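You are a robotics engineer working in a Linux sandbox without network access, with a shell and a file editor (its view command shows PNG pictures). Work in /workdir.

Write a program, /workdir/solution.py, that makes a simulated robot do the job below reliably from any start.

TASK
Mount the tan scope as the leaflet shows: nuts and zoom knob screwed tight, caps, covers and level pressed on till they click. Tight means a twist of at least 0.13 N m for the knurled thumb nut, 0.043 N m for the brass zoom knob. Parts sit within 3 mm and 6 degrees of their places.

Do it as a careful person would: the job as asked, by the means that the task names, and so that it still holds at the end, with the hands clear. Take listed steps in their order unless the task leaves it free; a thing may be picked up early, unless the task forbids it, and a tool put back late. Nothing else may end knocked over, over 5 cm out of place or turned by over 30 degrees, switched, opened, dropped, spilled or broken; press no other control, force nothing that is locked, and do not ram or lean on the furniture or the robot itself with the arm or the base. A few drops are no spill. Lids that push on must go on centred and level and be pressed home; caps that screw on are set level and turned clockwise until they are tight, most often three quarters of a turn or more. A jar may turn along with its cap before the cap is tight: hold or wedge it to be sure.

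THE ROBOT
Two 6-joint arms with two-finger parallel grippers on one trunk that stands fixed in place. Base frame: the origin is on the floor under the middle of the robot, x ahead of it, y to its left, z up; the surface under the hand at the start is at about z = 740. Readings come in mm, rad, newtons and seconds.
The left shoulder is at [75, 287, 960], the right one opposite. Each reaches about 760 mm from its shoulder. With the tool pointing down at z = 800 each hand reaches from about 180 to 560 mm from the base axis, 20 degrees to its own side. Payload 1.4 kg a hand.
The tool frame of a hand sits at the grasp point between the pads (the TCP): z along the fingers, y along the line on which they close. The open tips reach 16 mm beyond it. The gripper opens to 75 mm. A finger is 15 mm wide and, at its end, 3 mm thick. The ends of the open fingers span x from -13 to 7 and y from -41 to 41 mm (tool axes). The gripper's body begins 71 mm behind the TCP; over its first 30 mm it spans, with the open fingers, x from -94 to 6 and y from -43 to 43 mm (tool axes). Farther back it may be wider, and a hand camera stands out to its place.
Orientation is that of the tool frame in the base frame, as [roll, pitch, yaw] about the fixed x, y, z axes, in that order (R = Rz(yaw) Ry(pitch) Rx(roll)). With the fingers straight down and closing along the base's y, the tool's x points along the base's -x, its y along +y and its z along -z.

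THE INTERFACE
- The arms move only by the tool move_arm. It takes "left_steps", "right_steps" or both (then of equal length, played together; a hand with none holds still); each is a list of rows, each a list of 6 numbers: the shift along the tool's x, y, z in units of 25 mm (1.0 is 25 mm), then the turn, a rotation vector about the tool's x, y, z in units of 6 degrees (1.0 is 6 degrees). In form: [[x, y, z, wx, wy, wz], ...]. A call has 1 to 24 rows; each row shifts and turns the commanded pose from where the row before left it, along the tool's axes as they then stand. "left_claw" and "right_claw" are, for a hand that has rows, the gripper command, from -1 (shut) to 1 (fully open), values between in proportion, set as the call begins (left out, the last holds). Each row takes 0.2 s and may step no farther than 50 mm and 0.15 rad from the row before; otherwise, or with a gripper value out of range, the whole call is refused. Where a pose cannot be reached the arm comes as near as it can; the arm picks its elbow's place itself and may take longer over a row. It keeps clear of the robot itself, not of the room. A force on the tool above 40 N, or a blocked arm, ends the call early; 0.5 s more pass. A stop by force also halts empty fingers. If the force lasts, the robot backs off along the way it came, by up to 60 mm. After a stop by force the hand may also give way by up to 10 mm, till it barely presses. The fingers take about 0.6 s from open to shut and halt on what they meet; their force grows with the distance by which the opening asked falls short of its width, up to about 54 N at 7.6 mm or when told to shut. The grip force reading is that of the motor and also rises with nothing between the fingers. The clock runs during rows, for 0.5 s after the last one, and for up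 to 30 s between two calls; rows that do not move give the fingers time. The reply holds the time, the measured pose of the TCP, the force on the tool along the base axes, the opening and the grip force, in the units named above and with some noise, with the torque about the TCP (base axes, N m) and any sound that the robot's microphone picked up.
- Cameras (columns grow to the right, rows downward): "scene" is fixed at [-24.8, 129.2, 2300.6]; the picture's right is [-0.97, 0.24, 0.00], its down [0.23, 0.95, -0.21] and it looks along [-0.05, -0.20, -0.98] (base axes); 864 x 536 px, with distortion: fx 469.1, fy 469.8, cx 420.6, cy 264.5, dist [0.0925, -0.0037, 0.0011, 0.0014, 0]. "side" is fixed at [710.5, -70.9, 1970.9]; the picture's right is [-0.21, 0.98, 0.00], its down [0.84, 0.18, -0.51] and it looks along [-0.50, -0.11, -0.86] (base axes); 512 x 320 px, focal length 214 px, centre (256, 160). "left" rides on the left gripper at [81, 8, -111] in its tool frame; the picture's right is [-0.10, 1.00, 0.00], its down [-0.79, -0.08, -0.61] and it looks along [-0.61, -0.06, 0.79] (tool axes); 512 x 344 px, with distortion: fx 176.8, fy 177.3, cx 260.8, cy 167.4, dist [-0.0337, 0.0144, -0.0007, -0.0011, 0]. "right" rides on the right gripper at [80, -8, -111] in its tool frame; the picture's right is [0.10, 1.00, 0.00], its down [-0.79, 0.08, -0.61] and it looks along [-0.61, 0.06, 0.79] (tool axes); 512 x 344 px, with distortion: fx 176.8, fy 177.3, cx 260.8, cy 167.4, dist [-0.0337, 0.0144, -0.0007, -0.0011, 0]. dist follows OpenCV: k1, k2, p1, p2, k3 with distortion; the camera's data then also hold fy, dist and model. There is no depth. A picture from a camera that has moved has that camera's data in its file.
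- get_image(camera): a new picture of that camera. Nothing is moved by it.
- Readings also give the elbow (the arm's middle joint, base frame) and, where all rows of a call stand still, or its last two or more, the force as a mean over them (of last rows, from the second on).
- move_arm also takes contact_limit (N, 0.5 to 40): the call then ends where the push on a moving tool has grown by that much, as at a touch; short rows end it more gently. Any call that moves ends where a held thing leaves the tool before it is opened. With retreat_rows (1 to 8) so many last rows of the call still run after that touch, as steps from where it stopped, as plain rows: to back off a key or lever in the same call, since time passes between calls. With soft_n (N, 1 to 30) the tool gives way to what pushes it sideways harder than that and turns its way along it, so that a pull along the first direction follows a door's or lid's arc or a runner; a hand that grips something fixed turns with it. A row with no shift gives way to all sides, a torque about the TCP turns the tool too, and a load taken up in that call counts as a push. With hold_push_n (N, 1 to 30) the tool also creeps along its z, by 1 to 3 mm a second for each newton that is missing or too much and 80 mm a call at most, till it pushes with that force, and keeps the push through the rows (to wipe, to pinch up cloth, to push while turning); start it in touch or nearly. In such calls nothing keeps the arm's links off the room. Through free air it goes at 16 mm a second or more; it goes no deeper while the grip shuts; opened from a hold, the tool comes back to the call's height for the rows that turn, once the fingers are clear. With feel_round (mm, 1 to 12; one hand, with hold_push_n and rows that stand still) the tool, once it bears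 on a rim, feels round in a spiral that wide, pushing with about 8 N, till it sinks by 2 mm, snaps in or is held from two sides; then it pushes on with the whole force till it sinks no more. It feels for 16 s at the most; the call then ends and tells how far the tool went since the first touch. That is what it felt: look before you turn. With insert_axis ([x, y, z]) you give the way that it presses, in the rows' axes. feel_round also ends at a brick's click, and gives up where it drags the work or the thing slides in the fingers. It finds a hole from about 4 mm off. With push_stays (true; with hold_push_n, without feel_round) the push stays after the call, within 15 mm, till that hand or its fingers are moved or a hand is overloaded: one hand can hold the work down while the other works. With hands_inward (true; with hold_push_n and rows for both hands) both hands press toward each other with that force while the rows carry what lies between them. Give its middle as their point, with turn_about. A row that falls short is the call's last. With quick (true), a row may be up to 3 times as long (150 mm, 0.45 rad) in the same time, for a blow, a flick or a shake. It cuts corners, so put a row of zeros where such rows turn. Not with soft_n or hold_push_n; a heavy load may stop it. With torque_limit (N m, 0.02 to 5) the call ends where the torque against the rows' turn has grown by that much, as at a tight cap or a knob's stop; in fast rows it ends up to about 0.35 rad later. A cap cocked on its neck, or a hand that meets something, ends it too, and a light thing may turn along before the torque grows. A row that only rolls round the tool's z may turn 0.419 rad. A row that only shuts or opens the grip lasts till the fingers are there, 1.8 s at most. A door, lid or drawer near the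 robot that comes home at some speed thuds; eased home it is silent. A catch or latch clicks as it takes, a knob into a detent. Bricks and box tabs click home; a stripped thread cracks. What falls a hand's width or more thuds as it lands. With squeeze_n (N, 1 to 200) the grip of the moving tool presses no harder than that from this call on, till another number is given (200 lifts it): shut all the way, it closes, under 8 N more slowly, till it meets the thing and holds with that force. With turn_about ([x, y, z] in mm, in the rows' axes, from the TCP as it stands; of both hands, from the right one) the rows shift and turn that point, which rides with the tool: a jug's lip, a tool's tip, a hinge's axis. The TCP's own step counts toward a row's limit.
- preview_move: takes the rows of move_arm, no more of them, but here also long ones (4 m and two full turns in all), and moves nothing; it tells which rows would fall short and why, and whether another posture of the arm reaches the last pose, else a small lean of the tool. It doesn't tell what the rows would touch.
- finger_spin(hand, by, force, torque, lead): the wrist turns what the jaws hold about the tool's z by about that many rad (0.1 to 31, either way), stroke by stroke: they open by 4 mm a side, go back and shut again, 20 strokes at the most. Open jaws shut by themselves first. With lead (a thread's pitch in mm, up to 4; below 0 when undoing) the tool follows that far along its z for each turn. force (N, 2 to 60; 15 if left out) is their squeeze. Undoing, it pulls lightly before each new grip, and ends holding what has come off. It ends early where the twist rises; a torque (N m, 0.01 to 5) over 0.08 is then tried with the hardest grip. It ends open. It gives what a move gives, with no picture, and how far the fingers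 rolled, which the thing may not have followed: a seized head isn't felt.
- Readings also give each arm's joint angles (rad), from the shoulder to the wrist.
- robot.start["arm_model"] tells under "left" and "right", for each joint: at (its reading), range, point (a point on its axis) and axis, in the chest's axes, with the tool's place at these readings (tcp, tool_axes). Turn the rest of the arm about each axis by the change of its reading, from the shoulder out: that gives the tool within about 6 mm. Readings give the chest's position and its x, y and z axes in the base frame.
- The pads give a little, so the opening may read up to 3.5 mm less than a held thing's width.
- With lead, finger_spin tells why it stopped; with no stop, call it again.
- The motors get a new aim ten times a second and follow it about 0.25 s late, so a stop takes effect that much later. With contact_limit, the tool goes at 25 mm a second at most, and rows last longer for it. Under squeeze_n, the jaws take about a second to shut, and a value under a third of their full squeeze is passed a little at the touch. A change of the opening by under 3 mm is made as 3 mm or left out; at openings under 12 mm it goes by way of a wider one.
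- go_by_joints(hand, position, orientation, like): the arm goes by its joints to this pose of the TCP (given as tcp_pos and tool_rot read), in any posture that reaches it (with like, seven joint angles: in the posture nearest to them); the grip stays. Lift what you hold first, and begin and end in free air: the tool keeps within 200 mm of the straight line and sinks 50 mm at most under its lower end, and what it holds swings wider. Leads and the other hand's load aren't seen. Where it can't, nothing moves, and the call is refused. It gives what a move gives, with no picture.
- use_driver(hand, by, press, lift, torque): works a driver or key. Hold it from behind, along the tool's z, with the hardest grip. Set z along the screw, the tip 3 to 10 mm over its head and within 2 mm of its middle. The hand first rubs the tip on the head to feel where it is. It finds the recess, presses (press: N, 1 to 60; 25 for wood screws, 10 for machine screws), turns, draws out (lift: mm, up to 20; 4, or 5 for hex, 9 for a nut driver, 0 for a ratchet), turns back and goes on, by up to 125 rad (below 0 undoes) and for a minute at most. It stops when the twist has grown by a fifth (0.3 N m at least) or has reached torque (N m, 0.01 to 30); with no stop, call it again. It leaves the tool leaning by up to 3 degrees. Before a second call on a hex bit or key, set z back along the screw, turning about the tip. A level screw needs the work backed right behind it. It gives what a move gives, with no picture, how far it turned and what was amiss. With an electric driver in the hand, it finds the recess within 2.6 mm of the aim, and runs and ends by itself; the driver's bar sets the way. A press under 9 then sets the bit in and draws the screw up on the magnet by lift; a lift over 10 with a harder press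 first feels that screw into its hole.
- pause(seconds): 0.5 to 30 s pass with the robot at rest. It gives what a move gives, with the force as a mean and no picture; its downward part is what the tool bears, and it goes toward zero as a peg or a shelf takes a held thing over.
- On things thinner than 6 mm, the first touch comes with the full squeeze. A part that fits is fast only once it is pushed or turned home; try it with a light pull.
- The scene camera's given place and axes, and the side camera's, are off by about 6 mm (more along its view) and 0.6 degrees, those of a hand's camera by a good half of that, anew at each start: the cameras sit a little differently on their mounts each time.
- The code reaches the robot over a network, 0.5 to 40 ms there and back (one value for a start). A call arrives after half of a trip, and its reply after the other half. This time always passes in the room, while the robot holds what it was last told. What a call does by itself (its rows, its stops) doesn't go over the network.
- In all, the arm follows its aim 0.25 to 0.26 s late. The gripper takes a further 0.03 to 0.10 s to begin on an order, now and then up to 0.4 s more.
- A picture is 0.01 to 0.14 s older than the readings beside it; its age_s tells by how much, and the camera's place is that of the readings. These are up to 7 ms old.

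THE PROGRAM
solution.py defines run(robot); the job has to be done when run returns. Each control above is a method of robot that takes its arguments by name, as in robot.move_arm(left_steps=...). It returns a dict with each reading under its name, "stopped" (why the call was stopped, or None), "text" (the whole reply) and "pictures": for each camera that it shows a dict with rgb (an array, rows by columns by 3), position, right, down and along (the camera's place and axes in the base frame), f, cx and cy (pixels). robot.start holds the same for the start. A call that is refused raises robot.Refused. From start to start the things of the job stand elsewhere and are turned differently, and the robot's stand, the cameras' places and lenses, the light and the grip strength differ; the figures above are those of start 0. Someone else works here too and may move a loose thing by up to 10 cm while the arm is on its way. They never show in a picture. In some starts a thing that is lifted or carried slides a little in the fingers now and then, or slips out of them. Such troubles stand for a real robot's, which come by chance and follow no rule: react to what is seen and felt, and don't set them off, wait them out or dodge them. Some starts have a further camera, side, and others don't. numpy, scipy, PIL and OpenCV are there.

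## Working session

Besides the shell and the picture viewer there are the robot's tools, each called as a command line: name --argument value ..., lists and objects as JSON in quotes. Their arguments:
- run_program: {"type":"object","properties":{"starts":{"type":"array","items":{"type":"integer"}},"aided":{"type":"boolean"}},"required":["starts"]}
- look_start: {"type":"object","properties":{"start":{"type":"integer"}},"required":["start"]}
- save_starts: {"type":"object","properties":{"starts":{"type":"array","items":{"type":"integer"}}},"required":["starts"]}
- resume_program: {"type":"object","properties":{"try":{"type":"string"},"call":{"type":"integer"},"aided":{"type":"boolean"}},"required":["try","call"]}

Start 0 reads:
time_s: 0.0
left_tcp_pos: [253.9, 98.9, 1013.5]
left_tool_rot: [-3.136, -0.003, 3.138]
left_contact_force: [0.3, -0.1, 0.4]
left_torque: [0.01, 0.0, 0.0]
left_gripper_width: 75.0
left_gripper_force: 0.0
left_joint angles: [0.698, 0.157, 0.0, 1.524, 1.461, 1.564, 0.695]
left_elbow: [107.0, 261.0, 1221.1]
right_tcp_pos: [279.1, -183.7, 1027.8]
right_tool_rot: [3.136, 0.0, -3.14]
right_contact_force: [-0.1, -0.3, -0.1]
right_torque: [-0.03, -0.02, 0.01]
right_gripper_width: 75.0
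right_gripper_force: 0.0
right_joint angles: [0.414, 0.072, 0.0, 1.56, 1.506, 1.566, 0.412]
right_elbow: [96.1, -283.8, 1222.9]
chest position: [-0.2, 0.1, 959.9]
chest axes: [[1.0, 0.0, 0.0], [0.0, 1.0, 0.0], [0.0, 0.0, 1.0]]
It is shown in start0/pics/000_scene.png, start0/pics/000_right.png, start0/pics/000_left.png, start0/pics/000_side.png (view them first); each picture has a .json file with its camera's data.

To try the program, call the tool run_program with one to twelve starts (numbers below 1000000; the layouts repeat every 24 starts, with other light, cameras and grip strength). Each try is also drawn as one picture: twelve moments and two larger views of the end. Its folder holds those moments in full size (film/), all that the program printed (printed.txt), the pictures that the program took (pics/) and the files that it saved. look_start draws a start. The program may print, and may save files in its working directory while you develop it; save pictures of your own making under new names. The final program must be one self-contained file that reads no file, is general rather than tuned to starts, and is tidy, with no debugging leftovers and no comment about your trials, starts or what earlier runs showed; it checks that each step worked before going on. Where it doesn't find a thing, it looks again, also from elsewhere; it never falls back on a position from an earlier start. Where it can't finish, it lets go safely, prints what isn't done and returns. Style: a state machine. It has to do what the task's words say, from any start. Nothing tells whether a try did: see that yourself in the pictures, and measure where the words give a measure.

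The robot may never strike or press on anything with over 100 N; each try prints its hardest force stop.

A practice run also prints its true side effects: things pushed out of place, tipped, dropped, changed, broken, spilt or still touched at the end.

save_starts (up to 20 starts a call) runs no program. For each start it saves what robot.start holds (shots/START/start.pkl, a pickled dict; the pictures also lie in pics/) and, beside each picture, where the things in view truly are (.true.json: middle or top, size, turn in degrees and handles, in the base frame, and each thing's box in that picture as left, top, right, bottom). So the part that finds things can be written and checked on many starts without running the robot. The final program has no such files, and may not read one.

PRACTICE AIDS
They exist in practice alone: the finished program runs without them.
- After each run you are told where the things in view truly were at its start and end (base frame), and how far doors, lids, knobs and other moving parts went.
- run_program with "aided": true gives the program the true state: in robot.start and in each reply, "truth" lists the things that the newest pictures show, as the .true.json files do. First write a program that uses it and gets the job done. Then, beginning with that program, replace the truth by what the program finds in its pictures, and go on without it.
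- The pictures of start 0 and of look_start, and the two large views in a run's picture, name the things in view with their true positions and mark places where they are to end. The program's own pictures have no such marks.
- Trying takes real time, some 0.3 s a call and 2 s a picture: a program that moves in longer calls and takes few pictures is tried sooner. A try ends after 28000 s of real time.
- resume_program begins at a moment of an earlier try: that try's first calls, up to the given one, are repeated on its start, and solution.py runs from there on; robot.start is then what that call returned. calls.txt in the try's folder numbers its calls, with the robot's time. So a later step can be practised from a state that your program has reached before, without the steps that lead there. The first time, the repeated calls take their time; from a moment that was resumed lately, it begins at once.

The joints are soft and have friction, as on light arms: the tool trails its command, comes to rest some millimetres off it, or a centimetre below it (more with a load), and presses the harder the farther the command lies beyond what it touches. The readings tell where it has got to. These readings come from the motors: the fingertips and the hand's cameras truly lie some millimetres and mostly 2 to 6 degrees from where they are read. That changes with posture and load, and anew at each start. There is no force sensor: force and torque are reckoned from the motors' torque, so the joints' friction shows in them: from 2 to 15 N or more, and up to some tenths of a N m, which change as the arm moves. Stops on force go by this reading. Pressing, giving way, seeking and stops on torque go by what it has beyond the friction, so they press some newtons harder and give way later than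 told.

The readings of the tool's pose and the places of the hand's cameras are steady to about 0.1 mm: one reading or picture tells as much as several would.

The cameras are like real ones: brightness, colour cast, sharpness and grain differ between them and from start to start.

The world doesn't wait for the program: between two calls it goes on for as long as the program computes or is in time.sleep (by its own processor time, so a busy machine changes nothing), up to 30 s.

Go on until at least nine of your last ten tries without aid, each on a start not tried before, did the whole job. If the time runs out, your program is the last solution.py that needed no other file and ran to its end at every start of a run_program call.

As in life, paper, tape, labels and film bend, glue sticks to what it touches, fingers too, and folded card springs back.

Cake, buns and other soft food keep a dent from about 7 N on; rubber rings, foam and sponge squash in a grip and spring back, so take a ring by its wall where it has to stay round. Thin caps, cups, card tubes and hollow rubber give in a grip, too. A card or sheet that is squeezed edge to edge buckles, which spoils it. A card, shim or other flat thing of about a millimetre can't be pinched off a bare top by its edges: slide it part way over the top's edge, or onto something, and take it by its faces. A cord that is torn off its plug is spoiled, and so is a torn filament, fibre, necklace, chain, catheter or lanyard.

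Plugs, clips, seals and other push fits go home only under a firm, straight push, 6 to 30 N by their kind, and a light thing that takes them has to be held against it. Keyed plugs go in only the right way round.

```bash
cd /workdir; ls -laR . | head -100; cat start0/pics/*.json; nproc; free -g; python3 -V
```

```text
.:
total 16
drwxr-xr-x  4 agent agent 4096 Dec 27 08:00 .
drwxr-xr-x 22 root  root  4096 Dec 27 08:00 ..
drwxr-xr-x  2 agent agent 4096 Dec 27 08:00 pics
drwxr-xr-x  3 agent agent 4096 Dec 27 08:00 start0

./pics:
total 8
drwxr-xr-x 2 agent agent 4096 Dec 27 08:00 .
drwxr-xr-x 4 agent agent 4096 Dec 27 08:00 ..

./start0:
total 12
drwxr-xr-x 3 agent agent 4096 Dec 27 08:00 .
drwxr-xr-x 4 agent agent 4096 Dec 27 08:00 ..
drwxr-xr-x 2 agent agent 4096 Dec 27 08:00 pics

./start0/pics:
total 1312
drwxr-xr-x 2 agent agent   4096 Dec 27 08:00 .
drwxr-xr-x 3 agent agent   4096 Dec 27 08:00 ..
-rw-r--r-- 1 agent agent    278 Jan  1  1970 000_left.json
-rw-r--r-- 1 agent agent 234995 Jan  1  1970 000_left.png
-rw-r--r-- 1 agent agent    277 Jan  1  1970 000_right.json
-rw-r--r-- 1 agent agent 286052 Jan  1  1970 000_right.png
-rw-r--r-- 1 agent agent    274 Jan  1  1970 000_scene.json
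-rw-r--r-- 1 agent agent 545671 Jan  1  1970 000_scene.png
-rw-r--r-- 1 agent agent    193 Jan  1  1970 000_side.json
-rw-r--r-- 1 agent agent 245175 Jan  1  1970 000_side.png
{"position": [174.0, 107.3, 1125.7], "right": [0.1024, 0.9948, -0.0068], "down": [0.7892, -0.0771, 0.6093], "along": [0.6055, -0.0678, -0.7929], "f": 176.8, "cx": 260.8, "cy": 167.4, "fy": 177.3, "dist": [-0.0337, 0.0144, -0.0007, -0.0011, 0], "model": "radial", "age_s": 0.017}{"position": [198.4, -193.5, 1137.9], "right": [-0.0974, 0.9953, 0.0046], "down": [0.7873, 0.0742, 0.6121], "along": [0.6089, 0.0632, -0.7907], "f": 176.8, "cx": 260.8, "cy": 167.4, "fy": 177.3, "dist": [-0.0337, 0.0144, -0.0007, -0.0011, 0], "model": "radial", "age_s": 0.024}{"position": [-24.8, 129.2, 2300.6], "right": [-0.9718, 0.2359, 0.0], "down": [0.2308, 0.9508, -0.2066], "along": [-0.0487, -0.2007, -0.9784], "f": 469.1, "cx": 420.6, "cy": 264.5, "fy": 469.8, "dist": [0.0925, -0.0037, 0.0011, 0.0014, 0], "model": "radial", "age_s": 0.085}{"position": [710.5, -70.9, 1970.9], "right": [-0.21, 0.9777, 0.0], "down": [0.843, 0.1811, -0.5066], "along": [-0.4953, -0.1064, -0.8622], "f": 214.3, "cx": 256.0, "cy": 160.0, "age_s": 0.087}2
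               total        used        free      shared  buff/cache   available
Mem:               3           0           3           0           0           3
Swap:              0           0           0
Python 3.13.15
```

View /workdir/start0/pics/000_scene.png

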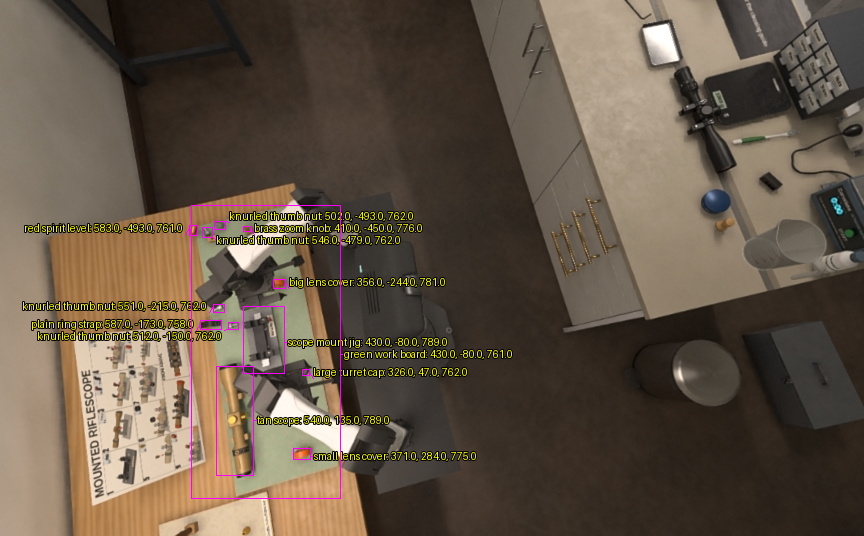

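View /workdir/start0/pics/000_right.png

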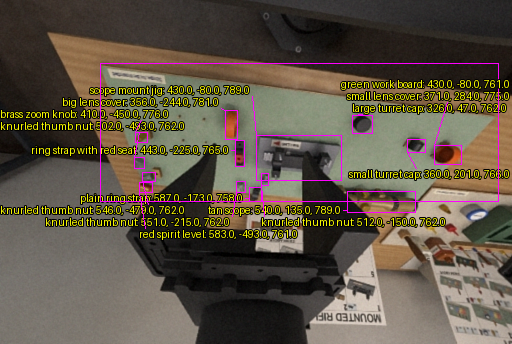

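View /workdir/start0/pics/000_left.png

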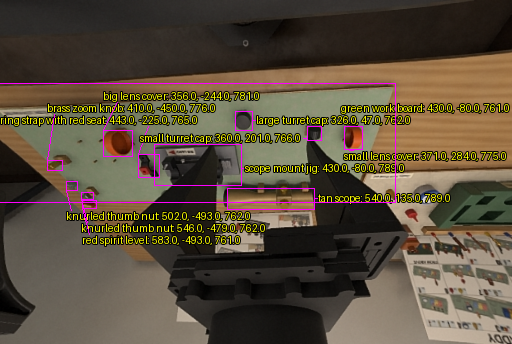

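View /workdir/start0/pics/000_side.png

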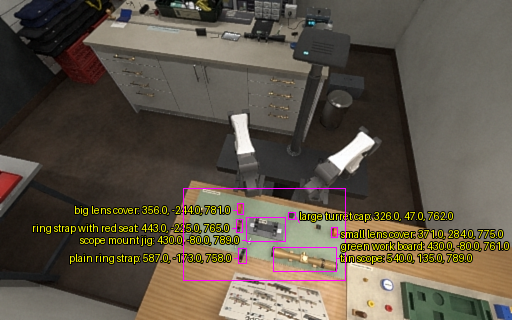

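save_starts --starts '[0,1,2,3,4,5,6,7,8,9,10,11,12,13,14,15,16,17,18,19]'

```text
shots/0: start.pkl, pics/000_scene.true.json, pics/000_right.true.json, pics/000_left.true.json, pics/000_side.true.json
shots/1: start.pkl, pics/000_scene.true.json, pics/000_right.true.json, pics/000_left.true.json, pics/000_side.true.json
shots/2: start.pkl, pics/000_scene.true.json, pics/000_right.true.json, pics/000_left.true.json, pics/000_side.true.json
shots/3: start.pkl, pics/000_scene.true.json, pics/000_right.true.json, pics/000_left.true.json, pics/000_side.true.json
shots/4: start.pkl, pics/000_scene.true.json, pics/000_right.true.json, pics/000_left.true.json, pics/000_side.true.json
shots/5: start.pkl, pics/000_scene.true.json, pics/000_right.true.json, pics/000_left.true.json, pics/000_side.true.json
shots/6: start.pkl, pics/000_scene.true.json, pics/000_right.true.json, pics/000_left.true.json, pics/000_side.true.json
shots/7: start.pkl, pics/000_scene.true.json, pics/000_right.true.json, pics/000_left.true.json, pics/000_side.true.json
shots/8: start.pkl, pics/000_scene.true.json, pics/000_right.true.json, pics/000_left.true.json, pics/000_side.true.json
shots/9: start.pkl, pics/000_scene.true.json, pics/000_right.true.json, pics/000_left.true.json, pics/000_side.true.json
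shots/10: start.pkl, pics/000_scene.true.json, pics/000_right.true.json, pics/000_left.true.json, pics/000_side.true.json
shots/11: start.pkl, pics/000_scene.true.json, pics/000_right.true.json, pics/000_left.true.json, pics/000_side.true.json
shots/12: start.pkl, pics/000_scene.true.json, pics/000_right.true.json, pics/000_left.true.json, pics/000_side.true.json
shots/13: start.pkl, pics/000_scene.true.json, pics/000_right.true.json, pics/000_left.true.json, pics/000_side.true.json
shots/14: start.pkl, pics/000_scene.true.json, pics/000_right.true.json, pics/000_left.true.json, pics/000_side.true.json
shots/15: start.pkl, pics/000_scene.true.json, pics/000_right.true.json, pics/000_left.true.json, pics/000_side.true.json
shots/16: start.pkl, pics/000_scene.true.json, pics/000_right.true.json, pics/000_left.true.json, pics/000_side.true.json
shots/17: start.pkl, pics/000_scene.true.json, pics/000_right.true.json, pics/000_left.true.json, pics/000_side.true.json
shots/18: start.pkl, pics/000_scene.true.json, pics/000_right.true.json, pics/000_left.true.json, pics/000_side.true.json
shots/19: start.pkl, pics/000_scene.true.json, pics/000_right.true.json, pics/000_left.true.json, pics/000_side.true.json
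```

look_start --start 1

```text
time_s: 0.0
left_tcp_pos: [291.1, 162.9, 1023.0]
left_tool_rot: [-3.14, -0.004, 3.14]
left_contact_force: [-0.4, -0.4, -1.3]
left_torque: [0.01, 0.0, 0.01]
left_gripper_width: 75.1
left_gripper_force: 0.0
left_joint angles: [0.461, 0.15, 0.0, 1.494, 1.499, 1.567, 0.459]
left_elbow: [112.9, 274.0, 1221.2]
right_tcp_pos: [276.6, -439.3, 1026.3]
right_tool_rot: [-3.131, 0.0, 3.138]
right_contact_force: [0.5, -0.8, 0.7]
right_torque: [0.0, -0.04, -0.02]
right_gripper_width: 75.1
right_gripper_force: 0.1
right_joint angles: [-0.487, 0.099, 0.0, 1.536, 1.501, 1.58, -0.483]
right_elbow: [101.2, -322.0, 1223.0]
chest position: [0.0, -0.1, 960.0]
chest axes: [[1.0, 0.0, 0.0], [0.0, 1.0, 0.0], [0.0, 0.0, 1.0]]
pictures: runs/002_start1/pics/000_scene.png, runs/002_start1/pics/000_right.png, runs/002_start1/pics/000_left.png, runs/002_start1/pics/000_side.png
```

```bash
cd /workdir; ls . shots/0 shots/0/pics runs/*; cat shots/0/pics/000_right.true.json; python3 -c "
import pickle
d=pickle.load(open('shots/0/start.pkl','rb'))
for k,v in d.items():
    if k!='pictures': print(k,v)
print({k:{a:(b if a!='rgb' else b.shape) for a,b in v.items()} for k,v in d['pictures'].items()})
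"; pip list 2>/dev/null
```

```text
.:
pics
runs
shots
start0

runs/002_start1:
pics

shots/0:
pics
start.pkl

shots/0/pics:
000_left.json
000_left.png
000_left.true.json
000_right.json
000_right.png
000_right.true.json
000_scene.json
000_scene.png
000_scene.true.json
000_side.json
000_side.png
000_side.true.json
{"time_s": 0.0, "things": [{"name": "tan scope", "centre": [540.0, 135.0, 789.0], "size": [302.0, 52.0, 59.0], "yaw": -90.0, "tilt": 0, "foot_top_z": [760.0, 819.0], "box": [347, 191, 415, 212]}, {"name": "plain ring strap", "centre": [587.0, -173.0, 758.0], "size": [20.0, 72.0, 20.0], "yaw": -99.0, "tilt": 13, "foot_top_z": [740.0, 776.0], "box": [249, 187, 261, 201]}, {"name": "ring strap with red seat", "centre": [443.0, -225.0, 765.0], "size": [20.0, 72.0, 27.0], "yaw": -87.0, "tilt": 0, "foot_top_z": [752.0, 779.0], "box": [235, 140, 244, 166]}, {"name": "knurled thumb nut", "centre": [502.0, -493.0, 762.0], "size": [21.0, 21.0, 29.0], "yaw": 58.0, "tilt": 90, "foot_top_z": [749.0, 775.0], "box": [134, 157, 144, 168]}, {"name": "knurled thumb nut", "centre": [512.0, -150.0, 762.0], "size": [21.0, 21.0, 29.0], "yaw": 86.0, "tilt": 90, "foot_top_z": [749.0, 775.0], "box": [261, 173, 268, 185]}, {"name": "knurled thumb nut", "centre": [546.0, -479.0, 762.0], "size": [21.0, 21.0, 29.0], "yaw": 15.0, "tilt": 90, "foot_top_z": [749.0, 775.0], "box": [142, 172, 155, 181]}, {"name": "knurled thumb nut", "centre": [551.0, -215.0, 762.0], "size": [21.0, 21.0, 29.0], "yaw": 106.0, "tilt": 90, "foot_top_z": [749.0, 775.0], "box": [236, 181, 245, 192]}, {"name": "red spirit level", "centre": [583.0, -493.0, 761.0], "size": [16.0, 30.0, 19.0], "yaw": 158.0, "tilt": 0, "foot_top_z": [752.0, 771.0], "box": [139, 182, 152, 192]}, {"name": "brass zoom knob", "centre": [410.0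, -450.0, 776.0], "size": [15.0, 15.0, 34.0], "yaw": -90.0, "tilt": 0, "foot_top_z": [759.0, 793.0], "box": [135, 132, 147, 142]}, {"name": "large turret cap", "centre": [326.0, 47.0, 762.0], "size": [34.0, 34.0, 21.0], "yaw": -36.0, "tilt": 0, "foot_top_z": [752.0, 773.0], "box": [352, 115, 372, 133]}, {"name": "small turret cap", "centre": [360.0, 201.0, 766.0], "size": [28.0, 28.0, 20.0], "yaw": -90.0, "tilt": 90, "foot_top_z": [751.0, 781.0], "box": [407, 139, 425, 152]}, {"name": "big lens cover", "centre": [356.0, -244.0, 781.0], "size": [58.0, 58.0, 18.0], "yaw": 0.0, "tilt": 90, "foot_top_z": [751.0, 811.0], "box": [225, 110, 237, 139]}, {"name": "small lens cover", "centre": [371.0, 284.0, 775.0], "size": [47.0, 47.0, 18.0], "yaw": 0.0, "tilt": 90, "foot_top_z": [751.0, 800.0], "box": [434, 145, 461, 164]}, {"name": "scope mount jig", "centre": [430.0, -80.0, 789.0], "size": [200.0, 90.0, 75.0], "yaw": -90.0, "tilt": 0, "foot_top_z": [752.0, 827.0], "box": [256, 135, 341, 180]}, {"name": "green work board", "centre": [430.0, -80.0, 761.0], "size": [860.0, 310.0, 42.0], "yaw": -90.0, "tilt": 0, "foot_top_z": [740.0, 782.0], "box": [100, 63, 498, 201]}]}stopped None
text time_s: 0.0
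left_tcp_pos: [253.9, 98.9, 1013.5]
left_tool_rot: [-3.136, -0.003, 3.138]
left_contact_force: [0.3, -0.1, 0.4]
left_torque: [0.01, 0.0, 0.0]
left_gripper_width: 75.0
left_gripper_force: 0.0
left_joint angles: [0.698, 0.157, 0.0, 1.524, 1.461, 1.564, 0.695]
left_elbow: [107.0, 261.0, 1221.1]
right_tcp_pos: [279.1, -183.7, 1027.8]
right_tool_rot: [3.136, 0.0, -3.14]
right_contact_force: [-0.1, -0.3, -0.1]
right_torque: [-0.03, -0.02, 0.01]
right_gripper_width: 75.0
right_gripper_force: 0.0
right_joint angles: [0.414, 0.072, 0.0, 1.56, 1.506, 1.566, 0.412]
right_elbow: [96.1, -283.8, 1222.9]
chest position: [-0.2, 0.1, 959.9]
chest axes: [[1.0, 0.0, 0.0], [0.0, 1.0, 0.0], [0.0, 0.0, 1.0]]
time_s 0.0
left_tcp_pos [253.9, 98.9, 1013.5]
left_tool_rot [-3.136, -0.003, 3.138]
left_contact_force [0.3, -0.1, 0.4]
left_torque [0.01, 0.0, 0.0]
left_gripper_width 75.0
left_gripper_force 0.0
left_joint angles [0.698, 0.157, 0.0, 1.524, 1.461, 1.564, 0.695]
left_elbow [107.0, 261.0, 1221.1]
right_tcp_pos [279.1, -183.7, 1027.8]
right_tool_rot [3.136, 0.0, -3.14]
right_contact_force [-0.1, -0.3, -0.1]
right_torque [-0.03, -0.02, 0.01]
right_gripper_width 75.0
right_gripper_force 0.0
right_joint angles [0.414, 0.072, 0.0, 1.56, 1.506, 1.566, 0.412]
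right_elbow [96.1, -283.8, 1222.9]
chest position [-0.2, 0.1, 959.9]
chest axes [[1.0, 0.0, 0.0], [0.0, 1.0, 0.0], [0.0, 0.0, 1.0]]
arm_model {'left': {'at': [0.69883, 0.15638, 0.0, 1.5235, 1.46049, 1.56416, 0.69534], 'range': [[-2.58309, 3.01942], [-1.53589, 2.05949], [0.0, 0.0], [0.03491, 3.05433], [-1.53589, 1.53589], [0.03491, 3.10669], [-2.05949, 2.05949]], 'point': [[60.0, 300.0, -40.9], [75.3, 287.1, 0.0], [75.3, 287.1, 0.0], [106.8, 260.7, 260.8], [298.2, 99.8, 293.8], [328.5, 74.3, 219.8], [298.2, 99.5, 184.5]], 'axis': [[0.0, 0.0, -1.0], [0.6434, 0.7656, 0.0], [0.0, 0.0, 0.0], [0.6434, 0.7656, 0.0], [0.6434, 0.7656, 0.0], [0.7656, -0.6434, 0.0012], [0.0033, 0.0058, 1.0]], 'slides': [False, False, False, False, False, False, False], 'tcp': [253.8, 98.9, 53.6], 'tool_axes': [[-1.0, 0.0036, 0.0033], [0.0036, 1.0, -0.0058], [-0.0033, -0.0058, -1.0]]}, 'right': {'at': [0.41399, 0.07121, 0.0, 1.56102, 1.50674, 1.56626, 0.4126], 'range': [[-2.58309, 3.01942], [-1.53589, 2.05949], [0.0, 0.0], [0.03491, 3.05433], [-1.53589, 1.53589], [0.03491, 3.10669], [-2.05949, 2.05949]], 'point': [[60.0, -300.0, -40.9], [78.3, -291.9, 0.0], [78.3, -291.9, 0.0], [95.5, -284.4, 263.3], [322.8, -184.5, 308.2], [359.1, -168.6, 234.3], [323.0, -184.3, 198.9]], 'axis': [[0.0, 0.0, 1.0], [-0.4023, 0.9155, 0.0], [0.0, 0.0, 0.0], [-0.4023, 0.9155, 0.0], [-0.4023, 0.9155, 0.0], [-0.9155, -0.4023, -0.0026], [0.0006, 0.0051, -1.0]], 'slides': [False, False, False, False, False, False, False], 'tcp': [279.0, -183.7, 67.8], 'tool_axes': [[-1.0, -0.0015, -0.0006], [-0.0015, 1.0, 0.0051], [0.0006, 0.0051, -1.0]]}}
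{'scene': {'position': array([ -24.8,  129.2, 2300.6]), 'right': array([-0.9718,  0.2359,  0.    ]), 'down': array([ 0.2308,  0.9508, -0.2066]), 'along': array([-0.0487, -0.2007, -0.9784]), 'f': 469.1, 'cx': 420.6, 'cy': 264.5, 'fy': 469.8, 'dist': array([ 0.0925, -0.0037,  0.0011,  0.0014,  0.    ]), 'model': 'radial', 'age_s': 0.085, 'rgb': (536, 864, 3)}, 'right': {'position': array([ 198.4, -193.5, 1137.9]), 'right': array([-0.0974,  0.9953,  0.0046]), 'down': array([0.7873, 0.0742, 0.6121]), 'along': array([ 0.6089,  0.0632, -0.7907]), 'f': 176.8, 'cx': 260.8, 'cy': 167.4, 'fy': 177.3, 'dist': array([-0.0337,  0.0144, -0.0007, -0.0011,  0.    ]), 'model': 'radial', 'age_s': 0.024, 'rgb': (344, 512, 3)}, 'left': {'position': array([ 174. ,  107.3, 1125.7]), 'right': array([ 0.1024,  0.9948, -0.0068]), 'down': array([ 0.7892, -0.0771,  0.6093]), 'along': array([ 0.6055, -0.0678, -0.7929]), 'f': 176.8, 'cx': 260.8, 'cy': 167.4, 'fy': 177.3, 'dist': array([-0.0337,  0.0144, -0.0007, -0.0011,  0.    ]), 'model': 'radial', 'age_s': 0.017, 'rgb': (344, 512, 3)}, 'side': {'position': array([ 710.5,  -70.9, 1970.9]), 'right': array([-0.21  ,  0.9777,  0.    ]), 'down': array([ 0.843 ,  0.1811, -0.5066]), 'along': array([-0.4953, -0.1064, -0.8622]), 'f': 214.3, 'cx': 256.0, 'cy': 160.0, 'age_s': 0.087, 'rgb': (320, 512, 3)}}
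```

View /workdir/runs/002_start1/pics/000_scene.png

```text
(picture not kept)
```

save_starts --starts '[20,21,22,23,24,25,26,27]'

```text
shots/20: start.pkl, pics/000_scene.true.json, pics/000_right.true.json, pics/000_left.true.json, pics/000_side.true.json
shots/21: start.pkl, pics/000_scene.true.json, pics/000_right.true.json, pics/000_left.true.json, pics/000_side.true.json
shots/22: start.pkl, pics/000_scene.true.json, pics/000_right.true.json, pics/000_left.true.json, pics/000_side.true.json
shots/23: start.pkl, pics/000_scene.true.json, pics/000_right.true.json, pics/000_left.true.json, pics/000_side.true.json
shots/24: start.pkl, pics/000_scene.true.json, pics/000_right.true.json, pics/000_left.true.json, pics/000_side.true.json
shots/25: start.pkl, pics/000_scene.true.json, pics/000_right.true.json, pics/000_left.true.json, pics/000_side.true.json
shots/26: start.pkl, pics/000_scene.true.json, pics/000_right.true.json, pics/000_left.true.json, pics/000_side.true.json
shots/27: start.pkl, pics/000_scene.true.json, pics/000_right.true.json, pics/000_left.true.json, pics/000_side.true.json
```

```bash
cd /workdir; cat > tab.py <<'E'
import json,glob,pickle,collections
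T=collections.defaultdict(list)
for s in range(28):
    seen={}
    for f in glob.glob(f'shots/{s}/pics/*.true.json'):
        for t in json.load(open(f))['things']:
            seen[(t['name'],tuple(t['centre']))]=t
    d=pickle.load(open(f'shots/{s}/start.pkl','rb'))
    print(s,list(d['pictures']),d['pictures']['scene']['position'],d['pictures']['scene']['f'],d['pictures']['scene']['rgb'].shape,d['pictures']['left']['f'],d['pictures']['left']['rgb'].shape,d['left_tcp_pos'],d['right_tcp_pos'],d['chest position'])
    for k,t in sorted(seen.items()):
        T[t['name']].append((s,t['centre'],t['yaw'],t['tilt'],t['size'],{a:b for a,b in t.items() if a not in('name','centre','yaw','tilt','size','box','foot_top_z')}))
for n in T:
    print(n)
    for r in T[n]: print('  ',r[0],[int(x) for x in r[1]],int(r[2]),r[3],r[5] or '')
E
python3 tab.py
```

```text
0 ['scene', 'right', 'left', 'side'] [ -24.8  129.2 2300.6] 469.1 (536, 864, 3) 176.8 (344, 512, 3) [253.9, 98.9, 1013.5] [279.1, -183.7, 1027.8] [-0.2, 0.1, 959.9]
1 ['scene', 'right', 'left', 'side'] [  755.1 -1377.2  2333.5] 711.2 (536, 864, 3) 176.8 (344, 512, 3) [291.1, 162.9, 1023.0] [276.6, -439.3, 1026.3] [0.0, -0.1, 960.0]
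2 ['scene', 'right', 'left', 'side'] [ 578.6 -676.5 1933.5] 466.2 (536, 864, 3) 176.8 (344, 512, 3) [293.9, 159.6, 981.8] [282.5, -428.6, 979.3] [-0.1, 0.0, 960.0]
3 ['scene', 'right', 'left', 'side'] [  758.1 -1112.   1889.5] 643.1 (536, 864, 3) 176.8 (344, 512, 3) [326.4, 221.7, 981.7] [294.8, -403.0, 981.1] [0.1, 0.0, 960.0]
4 ['scene', 'right', 'left', 'side'] [ 840.9 -608.7 2171. ] 480.8 (536, 864, 3) 176.8 (344, 512, 3) [325.7, 222.7, 982.1] [286.2, -422.4, 980.3] [-0.1, 0.1, 960.1]
5 ['scene', 'right', 'left', 'side'] [ 727.7 -713.9 1719.5] 419.4 (536, 864, 3) 176.8 (344, 512, 3) [308.5, 128.3, 981.9] [298.0, -149.3, 982.1] [-0.1, 0.1, 959.9]
6 ['scene', 'right', 'left', 'side'] [ 708.6 -840.  1769. ] 475.7 (536, 864, 3) 176.8 (344, 512, 3) [272.2, 24.8, 1007.2] [325.3, -224.4, 982.1] [0.1, -0.1, 960.0]
7 ['scene', 'right', 'left', 'side'] [ 695.3 -318.2 1900.5] 367.4 (536, 864, 3) 176.8 (344, 512, 3) [268.7, 51.5, 981.9] [294.6, -157.6, 1016.3] [0.1, 0.1, 960.1]
8 ['scene', 'right', 'left', 'side'] [   28.3 -2122.6  1284.1] 708.7 (536, 864, 3) 176.8 (344, 512, 3) [280.4, 181.2, 1032.8] [292.0, -410.2, 981.4] [0.1, -0.0, 959.9]
9 ['scene', 'right', 'left', 'side'] [ 728.9  771.5 1423. ] 576.3 (536, 864, 3) 176.8 (344, 512, 3) [289.7, 167.1, 982.0] [272.9, -441.4, 979.4] [0.0, -0.1, 960.2]
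10 ['scene', 'right', 'left', 'side'] [ 859.1 -775.6 2101.3] 549.8 (536, 864, 3) 176.8 (344, 512, 3) [268.3, 54.4, 982.0] [278.8, -183.1, 1015.8] [0.2, -0.0, 960.1]
11 ['scene', 'right', 'left', 'side'] [ -84.2  343.8 2257.5] 516.0 (536, 864, 3) 176.8 (344, 512, 3) [309.7, 124.1, 1003.1] [309.4, -126.3, 982.1] [0.0, -0.1, 960.1]
12 ['scene', 'right', 'left', 'side'] [   19.6 -2139.5  1286.1] 711.2 (536, 864, 3) 176.8 (344, 512, 3) [286.0, 272.3, 1003.0] [297.8, -396.2, 980.0] [0.0, -0.1, 960.0]
13 ['scene', 'right', 'left', 'side'] [ 793.1 -500.  1753. ] 462.5 (536, 864, 3) 176.8 (344, 512, 3) [317.0, 234.6, 982.0] [302.7, -389.1, 980.6] [-0.1, -0.1, 960.1]
14 ['scene', 'right', 'left', 'side'] [ 874.  -226.2 2206.2] 454.4 (536, 864, 3) 176.8 (344, 512, 3) [272.7, 21.4, 981.9] [322.6, -228.6, 981.9] [-0.1, 0.1, 960.2]
15 ['scene', 'right', 'left', 'side'] [ 919.1 -684.3 2216.6] 503.3 (536, 864, 3) 176.8 (344, 512, 3) [267.4, 58.1, 1009.7] [286.8, -270.6, 982.1] [-0.1, 0.0, 959.8]
16 ['scene', 'right', 'left', 'side'] [  833.6 -1029.5  2067.4] 650.3 (536, 864, 3) 176.8 (344, 512, 3) [296.2, 156.0, 982.2] [281.6, -432.0, 980.2] [0.1, 0.1, 960.0]
17 ['scene', 'right', 'left', 'side'] [ 107.2  341.5 2267.8] 455.7 (536, 864, 3) 176.8 (344, 512, 3) [307.7, 128.5, 1005.7] [274.2, -442.1, 979.6] [-0.2, 0.1, 960.0]
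18 ['scene', 'right', 'left', 'side'] [ 655.8 -697.3 1840. ] 454.0 (536, 864, 3) 176.8 (344, 512, 3) [265.2, 64.1, 982.2] [335.1, -208.5, 982.0] [-0.1, 0.1, 960.1]
19 ['scene', 'right', 'left', 'side'] [ 852.2 -407.7 1744.1] 394.4 (536, 864, 3) 176.8 (344, 512, 3) [320.4, 232.2, 1011.3] [292.3, -407.7, 981.3] [-0.1, 0.2, 959.9]
20 ['scene', 'right', 'left', 'side'] [ 718.9 -794.3 1693.4] 467.9 (536, 864, 3) 176.8 (344, 512, 3) [338.4, 203.0, 982.2] [276.6, -439.2, 981.1] [-0.1, -0.0, 960.0]
21 ['scene', 'right', 'left', 'side'] [-101.5  419.5 2281.9] 511.1 (536, 864, 3) 176.8 (344, 512, 3) [318.4, 234.4, 982.0] [287.4, -417.3, 980.6] [-0.1, -0.2, 960.0]
22 ['scene', 'right', 'left', 'side'] [ 868.6 1027.1 1931.5] 609.5 (536, 864, 3) 176.8 (344, 512, 3) [299.3, 257.7, 982.1] [296.3, -405.1, 979.0] [0.0, 0.1, 960.1]
23 ['scene', 'right', 'left', 'side'] [ 905.5 -464.8 1610.6] 388.7 (536, 864, 3) 176.8 (344, 512, 3) [261.9, 76.6, 982.2] [329.5, -215.5, 982.3] [0.1, 0.2, 959.9]
24 ['scene', 'right', 'left', 'side'] [ 768.8 -789.3 1665.9] 442.0 (536, 864, 3) 176.8 (344, 512, 3) [265.2, 68.2, 1008.6] [240.1, -484.9, 981.0] [0.1, -0.1, 960.2]
25 ['scene', 'right', 'left', 'side'] [ 516.8 -741.  1899.8] 479.7 (536, 864, 3) 176.8 (344, 512, 3) [280.3, 180.8, 1010.6] [275.6, -437.8, 978.2] [0.1, 0.0, 960.0]
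26 ['scene', 'right', 'left', 'side'] [ 648.1 -695.8 1859.5] 477.8 (536, 864, 3) 176.8 (344, 512, 3) [331.5, 215.6, 981.9] [284.6, -431.4, 980.3] [0.0, 0.0, 960.0]
27 ['scene', 'right', 'left', 'side'] [ 908.6 -515.4 1609.7] 485.2 (536, 864, 3) 176.8 (344, 512, 3) [342.9, 326.1, 982.0] [297.2, -404.7, 981.1] [-0.0, -0.3, 960.1]
big lens cover
   0 [356, -244, 781] 0 90 
   1 [356, -244, 781] 0 90 
   2 [356, -194, 781] 0 90 
   3 [356, -94, 781] 0 90 
   4 [356, -194, 781] 0 90 
   5 [356, -194, 781] 0 90 
   6 [356, -294, 781] 0 90 
   7 [306, -244, 781] 0 90 
   8 [306, -94, 781] 0 90 
   9 [306, -194, 781] 0 90 
   10 [306, -294, 781] 0 90 
   11 [356, -244, 781] 0 90 
   12 [356, -144, 781] 0 90 
   13 [356, -94, 781] 0 90 
   14 [306, -294, 781] 0 90 
   15 [356, -294, 781] 0 90 
   16 [356, -244, 781] 0 90 
   17 [406, -194, 781] 0 90 
   18 [356, -244, 781] 0 90 
   19 [356, -144, 781] 0 90 
   20 [356, -194, 781] 0 90 
   21 [406, -144, 781] 0 90 
   22 [356, -94, 781] 0 90 
   23 [356, -244, 781] 0 90 
   24 [356, -244, 781] 0 90 
   25 [356, -244, 781] 0 90 
   26 [356, -194, 781] 0 90 
   27 [356, -94, 781] 0 90 
brass zoom knob
   0 [410, -450, 776] -90 0 
   1 [410, -450, 776] -90 0 
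   2 [410, -400, 776] -90 0 
   3 [410, -300, 776] -90 0 
   4 [410, -400, 776] -90 0 
   5 [410, -400, 776] -90 0 
   6 [410, -500, 776] -90 0 
   7 [360, -450, 776] -90 0 
   8 [360, -300, 776] -90 0 
   9 [360, -400, 776] -90 0 
   10 [360, -500, 776] -90 0 
   11 [410, -450, 776] -90 0 
   12 [410, -350, 776] -90 0 
   13 [410, -300, 776] -90 0 
   14 [360, -500, 776] -90 0 
   15 [410, -500, 776] -90 0 
   16 [410, -450, 776] -90 0 
   17 [460, -400, 776] -90 0 
   18 [410, -450, 776] -90 0 
   19 [410, -350, 776] -90 0 
   20 [410, -400, 776] -90 0 
   21 [460, -350, 776] -90 0 
   22 [410, -300, 776] -90 0 
   23 [410, -450, 776] -90 0 
   24 [410, -450, 776] -90 0 
   25 [410, -450, 776] -90 0 
   26 [410, -400, 776] -90 0 
   27 [410, -300, 776] -90 0 
green work board
   0 [430, -80, 761] -90 0 
   1 [430, -80, 761] -90 0 
   2 [430, -30, 761] -90 0 
   3 [430, 70, 761] -90 0 
   4 [430, -30, 761] -90 0 
   5 [430, -30, 761] -90 0 
   6 [430, -130, 761] -90 0 
   7 [380, -80, 761] -90 0 
   8 [380, 70, 761] -90 0 
   9 [380, -30, 761] -90 0 
   10 [380, -130, 761] -90 0 
   11 [430, -80, 761] -90 0 
   12 [430, 20, 761] -90 0 
   13 [430, 70, 761] -90 0 
   14 [380, -130, 761] -90 0 
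   15 [430, -130, 761] -90 0 
   16 [430, -80, 761] -90 0 
   17 [480, -30, 761] -90 0 
   18 [430, -80, 761] -90 0 
   19 [430, 20, 761] -90 0 
   20 [430, -30, 761] -90 0 
   21 [480, 20, 761] -90 0 
   22 [430, 70, 761] -90 0 
   23 [430, -80, 761] -90 0 
   24 [430, -80, 761] -90 0 
   25 [430, -80, 761] -90 0 
   26 [430, -30, 761] -90 0 
   27 [430, 70, 761] -90 0 
knurled thumb nut
   0 [502, -493, 762] 58 90 
   0 [512, -150, 762] 86 90 
   0 [546, -479, 762] 15 90 
   0 [551, -215, 762] 106 90 
   1 [287, -225, 762] -31 90 
   1 [335, -427, 762] 100 90 
   1 [357, -60, 762] 103 90 
   1 [574, -206, 762] 53 90 
   2 [302, -1, 762] 64 90 
   2 [342, -143, 762] 19 90 
   2 [365, -377, 762] -26 90 
   2 [489, -278, 762] -65 90 
   3 [291, -41, 762] 71 90 
   3 [329, -252, 762] -67 90 
   3 [468, -189, 762] 91 90 
   3 [590, -88, 762] 98 90 
   4 [266, -22, 755] -166 109 
   4 [357, -53, 762] 59 90 
   4 [468, -214, 762] 42 90 
   4 [553, -171, 762] -28 90 
   5 [491, -326, 762] 104 90 
   5 [492, -382, 762] 80 90 
   5 [529, -483, 750] -133 90 
   5 [564, -375, 762] -3 90 
   6 [319, -217, 762] 61 90 
   6 [394, -366, 762] -15 90 
   6 [477, -529, 762] 35 90 
   6 [478, -357, 762] -22 90 
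   7 [250, -186, 762] -2 90 
   7 [274, -410, 762] 83 90 
   7 [321, -479, 762] -25 90 
   7 [449, -501, 762] 4 90 
   8 [378, -347, 762] -29 90 
   8 [438, -348, 762] 8 90 
   8 [447, -297, 762] 23 90 
   8 [536, 74, 762] -49 90 
   9 [258, -353, 762] 99 90 
   9 [287, -149, 762] 75 90 
   9 [302, -31, 762] 41 90 
   9 [498, -101, 762] 50 90 
   10 [244, -392, 762] 90 90 
   10 [486, -276, 762] 30 90 
   10 [511, -180, 762] -50 90 
   10 [514, -398, 762] 15 90 
   11 [250, -109, 750] -114 90 
   11 [267, -288, 755] 164 110 
   11 [302, -152, 762] 66 90 
   11 [541, -46, 762] -27 90 
   12 [292, -41, 762] 82 90 
   12 [295, -340, 762] 20 90 
   12 [455, -139, 762] 74 90 
   12 [462, -255, 762] 69 90 
   13 [316, -286, 762] 91 90 
   13 [341, -241, 762] 41 90 
   13 [579, -76, 762] -10 90 
   13 [581, -171, 762] 14 90 
   14 [227, -110, 762] -46 90 
   14 [459, -573, 750] -178 90 
   14 [493, -233, 762] 56 90 
   14 [553, -59, 750] 35 90 
   15 [292, -293, 762] -8 90 
   15 [478, -535, 762] 38 90 
   15 [566, -538, 762] -14 90 
   15 [602, -302, 750] 28 90 
   16 [308, -405, 762] 17 90 
   16 [311, 12, 762] 11 90 
   16 [348, -197, 762] 105 90 
   16 [460, -389, 762] -27 90 
   17 [359, -91, 762] 20 90 
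   17 [364, -326, 762] 60 90 
   17 [371, -265, 762] 88 90 
   17 [491, -211, 762] 95 90 
   18 [296, -369, 762] -23 90 
   18 [346, -133, 762] -16 90 
   18 [471, -434, 762] 18 90 
   18 [516, -395, 762] 60 90 
   19 [274, 16, 762] 127 90 
   19 [398, -389, 762] 63 90 
   19 [497, -143, 762] -63 90 
   19 [651, -193, 750] 167 90 
   20 [292, -264, 762] -32 90 
   20 [357, -367, 762] 64 90 
   20 [541, -155, 762] 71 90 
   20 [583, -246, 762] 56 90 
   21 [379, -76, 762] 41 90 
   21 [416, -364, 762] 67 90 
   21 [455, -312, 762] 41 90 
   21 [606, -395, 762] 91 90 
   22 [289, -189, 762] -63 90 
   22 [357, -5, 762] 68 90 
   22 [564, -93, 762] 0 90 
   22 [577, -309, 762] 39 90 
   23 [299, -272, 762] -27 90 
   23 [453, -267, 762] -11 90 
   23 [541, -168, 762] -11 90 
   23 [543, -490, 762] -34 90 
   24 [502, -493, 762] 58 90 
   24 [512, -150, 762] 86 90 
   24 [546, -479, 762] 15 90 
   24 [551, -215, 762] 106 90 
   25 [287, -225, 762] -31 90 
   25 [335, -427, 762] 100 90 
   25 [357, -60, 762] 103 90 
   25 [574, -206, 762] 53 90 
   26 [302, -1, 762] 64 90 
   26 [342, -143, 762] 19 90 
   26 [365, -377, 762] -26 90 
   26 [489, -278, 762] -65 90 
   27 [291, -41, 762] 71 90 
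   27 [329, -252, 762] -67 90 
   27 [468, -189, 762] 91 90 
   27 [590, -88, 762] 98 90 
large turret cap
   0 [326, 47, 762] -36 0 
   1 [317, 219, 762] 180 0 
   2 [460, 348, 762] -77 0 
   3 [293, 94, 762] -90 0 
   4 [443, 233, 762] -141 0 
   5 [439, 176, 762] 38 0 
   6 [557, -115, 762] -107 0 
   7 [269, 174, 762] 0 0 
   8 [227, 67, 762] -65 0 
   9 [239, 168, 762] 162 0 
   10 [274, -61, 762] 43 0 
   11 [514, -120, 762] -144 0 
   12 [448, 322, 762] -87 0 
   13 [413, 491, 762] 36 0 
   14 [233, -6, 762] 66 0 
   15 [251, -115, 757] 87 90 
   16 [425, 190, 762] 9 0 
   17 [514, 121, 762] -161 0 
   18 [309, 221, 762] -62 0 
   19 [299, 353, 762] 156 0 
   20 [357, 424, 757] 167 90 
   21 [478, 331, 762] -105 0 
   22 [598, 235, 757] 96 27 
   23 [319, -93, 762] -101 0 
   24 [326, 47, 762] -36 0 
   25 [317, 219, 762] 180 0 
   26 [460, 348, 762] -77 0 
   27 [293, 94, 762] -90 0 
plain ring strap
   0 [587, -173, 758] -99 13 
   1 [553, -84, 762] -178 0 
   2 [407, -266, 762] -179 0 
   3 [590, 9, 758] -26 13 
   4 [471, -330, 762] 3 0 
   5 [558, -193, 762] -9 0 
   6 [559, -255, 762] 36 0 
   7 [463, -164, 762] -17 0 
   8 [245, -183, 762] -152 0 
   9 [559, -472, 750] 1 90 
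   10 [242, -183, 762] 46 0 
   11 [396, -369, 762] -41 0 
   12 [411, -136, 762] -178 0 
   13 [301, -28, 762] -59 0 
   14 [508, -302, 762] 77 0 
   15 [347, -570, 750] 89 0 
   16 [563, -195, 762] 34 0 
   17 [591, -434, 762] -88 0 
   18 [560, -288, 762] 59 0 
   19 [398, -249, 762] -97 0 
   20 [539, 4, 762] 94 0 
   21 [348, -253, 762] 117 0 
   22 [554, -27, 762] -165 0 
   23 [526, -73, 762] -83 0 
   24 [587, -173, 758] -99 13 
   25 [553, -84, 762] -178 0 
   26 [407, -266, 762] -179 0 
   27 [590, 9, 758] -26 13 
red spirit level
   0 [583, -493, 761] 158 0 
   1 [443, -267, 761] -73 0 
   2 [440, -430, 761] 91 0 
   3 [476, -323, 761] 99 0 
   4 [605, -359, 748] 28 90 
   5 [311, -379, 761] 65 0 
   6 [307, -487, 761] 0 0 
   7 [525, -121, 761] 39 0 
   8 [296, -263, 761] -61 0 
   9 [402, -274, 761] 94 0 
   10 [529, -338, 761] -54 0 
   11 [328, -314, 761] 5 0 
   12 [557, -83, 761] -37 0 
   13 [533, 26, 761] -78 0 
   14 [521, -472, 761] -64 0 
   15 [603, -227, 748] 116 90 
   16 [518, -313, 761] 120 0 
   17 [534, -293, 761] -60 0 
   18 [420, -289, 761] -112 0 
   19 [571, -363, 761] 178 0 
   20 [464, -379, 761] 98 0 
   21 [360, -202, 761] 113 0 
   22 [462, -145, 761] 170 0 
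   23 [282, -368, 761] -113 0 
   24 [583, -493, 761] 158 0 
   25 [443, -267, 761] -73 0 
   26 [440, -430, 761] 91 0 
   27 [476, -323, 761] 99 0 
ring strap with red seat
   0 [443, -225, 765] -87 0 
   1 [491, -254, 765] 4 0 
   2 [572, -38, 765] 141 0 
   3 [504, -92, 765] -84 0 
   4 [366, -393, 765] 171 0 
   5 [299, -264, 765] -47 0 
   6 [309, -143, 765] 162 0 
   7 [248, -319, 765] -126 0 
   8 [472, -61, 765] -158 0 
   9 [276, -288, 765] -142 0 
   10 [509, -115, 765] -85 0 
   11 [560, -403, 765] -55 0 
   12 [386, -308, 765] 88 0 
   13 [451, -252, 765] -95 0 
   14 [228, -445, 765] -22 0 
   15 [257, -204, 753] 173 0 
   16 [537, -97, 765] -78 0 
   17 [365, -427, 765] 145 0 
   18 [611, -150, 750] -177 90 
   19 [517, -309, 765] -107 0 
   20 [486, -313, 765] -16 0 
   21 [590, -293, 765] 81 0 
   22 [579, -237, 762] -111 13 
   23 [497, -395, 765] -80 0 
   24 [443, -225, 765] -87 0 
   25 [491, -254, 765] 4 0 
   26 [572, -38, 765] 141 0 
   27 [504, -92, 765] -84 0 
scope mount jig
   0 [430, -80, 789] -90 0 
   1 [430, -80, 789] -90 0 
   2 [430, -30, 789] -90 0 
   3 [430, 70, 789] -90 0 
   4 [430, -30, 789] -90 0 
   5 [430, -30, 789] -90 0 
   6 [430, -130, 789] -90 0 
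   7 [380, -80, 789] -90 0 
   8 [380, 70, 789] -90 0 
   9 [380, -30, 789] -90 0 
   10 [380, -130, 789] -90 0 
   11 [430, -80, 789] -90 0 
   12 [430, 20, 789] -90 0 
   13 [430, 70, 789] -90 0 
   14 [380, -130, 789] -90 0 
   15 [430, -130, 789] -90 0 
   16 [430, -80, 789] -90 0 
   17 [480, -30, 789] -90 0 
   18 [430, -80, 789] -90 0 
   19 [430, 20, 789] -90 0 
   20 [430, -30, 789] -90 0 
   21 [480, 20, 789] -90 0 
   22 [430, 70, 789] -90 0 
   23 [430, -80, 789] -90 0 
   24 [430, -80, 789] -90 0 
   25 [430, -80, 789] -90 0 
   26 [430, -30, 789] -90 0 
   27 [430, 70, 789] -90 0 
small lens cover
   0 [371, 284, 775] 0 90 
   1 [371, 284, 775] 0 90 
   2 [371, 334, 775] 0 90 
   3 [371, 434, 775] 0 90 
   4 [371, 334, 775] 0 90 
   5 [371, 334, 775] 0 90 
   6 [371, 234, 775] 0 90 
   7 [321, 284, 775] 0 90 
   8 [321, 434, 775] 0 90 
   9 [321, 334, 775] 0 90 
   10 [321, 234, 775] 0 90 
   11 [371, 284, 775] 0 90 
   12 [371, 384, 775] 0 90 
   13 [371, 434, 775] 0 90 
   14 [321, 234, 775] 0 90 
   15 [371, 234, 775] 0 90 
   16 [371, 284, 775] 0 90 
   17 [421, 334, 775] 0 90 
   18 [371, 284, 775] 0 90 
   19 [371, 384, 775] 0 90 
   20 [371, 334, 775] 0 90 
   21 [421, 384, 775] 0 90 
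   22 [371, 434, 775] 0 90 
   23 [371, 284, 775] 0 90 
   24 [371, 284, 775] 0 90 
   25 [371, 284, 775] 0 90 
   26 [371, 334, 775] 0 90 
   27 [371, 434, 775] 0 90 
small turret cap
   0 [360, 201, 766] -90 90 
   1 [360, 201, 766] -90 90 
   2 [360, 251, 766] -90 90 
   3 [360, 351, 766] -90 90 
   4 [360, 251, 766] -90 90 
   5 [360, 251, 766] -90 90 
   6 [360, 151, 766] -90 90 
   7 [310, 201, 766] -90 90 
   8 [310, 351, 766] -90 90 
   9 [310, 251, 766] -90 90 
   10 [310, 151, 766] -90 90 
   11 [360, 201, 766] -90 90 
   12 [360, 301, 766] -90 90 
   13 [360, 351, 766] -90 90 
   14 [310, 151, 766] -90 90 
   15 [360, 151, 766] -90 90 
   16 [360, 201, 766] -90 90 
   17 [410, 251, 766] -90 90 
   18 [360, 201, 766] -90 90 
   19 [360, 301, 766] -90 90 
   20 [360, 251, 766] -90 90 
   21 [410, 301, 766] -90 90 
   22 [360, 351, 766] -90 90 
   23 [360, 201, 766] -90 90 
   24 [360, 201, 766] -90 90 
   25 [360, 201, 766] -90 90 
   26 [360, 251, 766] -90 90 
   27 [360, 351, 766] -90 90 
tan scope
   0 [540, 135, 789] -90 0 
   1 [540, 135, 789] -90 0 
   2 [540, 185, 789] -90 0 
   3 [540, 285, 789] -90 0 
   4 [540, 185, 789] -90 0 
   5 [540, 185, 789] -90 0 
   6 [540, 85, 789] -90 0 
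   7 [490, 135, 789] -90 0 
   8 [490, 285, 789] -90 0 
   9 [490, 185, 789] -90 0 
   10 [490, 85, 789] -90 0 
   11 [540, 135, 789] -90 0 
   12 [540, 235, 789] -90 0 
   13 [540, 285, 789] -90 0 
   14 [490, 85, 789] -90 0 
   15 [540, 85, 789] -90 0 
   16 [540, 135, 789] -90 0 
   17 [590, 185, 789] -90 0 
   18 [540, 135, 789] -90 0 
   19 [540, 235, 789] -90 0 
   20 [540, 185, 789] -90 0 
   21 [590, 235, 789] -90 0 
   22 [540, 285, 789] -90 0 
   23 [540, 135, 789] -90 0 
   24 [540, 135, 789] -90 0 
   25 [540, 135, 789] -90 0 
   26 [540, 185, 789] -90 0 
   27 [540, 285, 789] -90 0 
brass rod guide
   4 [565, 495, 767] -90 0 
   20 [565, 495, 767] -90 0 
   26 [565, 495, 767] -90 0 
   27 [565, 595, 767] -90 0 
scope leaflet
   7 [696, -87, 873] -84 0 
   10 [688, -24, 873] -82 0 
   14 [697, -108, 873] -88 0 
   18 [748, -166, 873] -100 0 
```

```bash
cd /workdir; python3 -c "
from PIL import Image
im=Image.open('shots/9/pics/000_scene.png'); im.resize((1728,1072),Image.LANCZOS).save('/tmp/a.png')
im=Image.open('shots/0/pics/000_scene.png').crop((40,180,400,536)).rotate(90,expand=True); im.resize((im.width*4,im.height*4),Image.LANCZOS).save('/tmp/b.png')
"
```

```text
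(no output)
```

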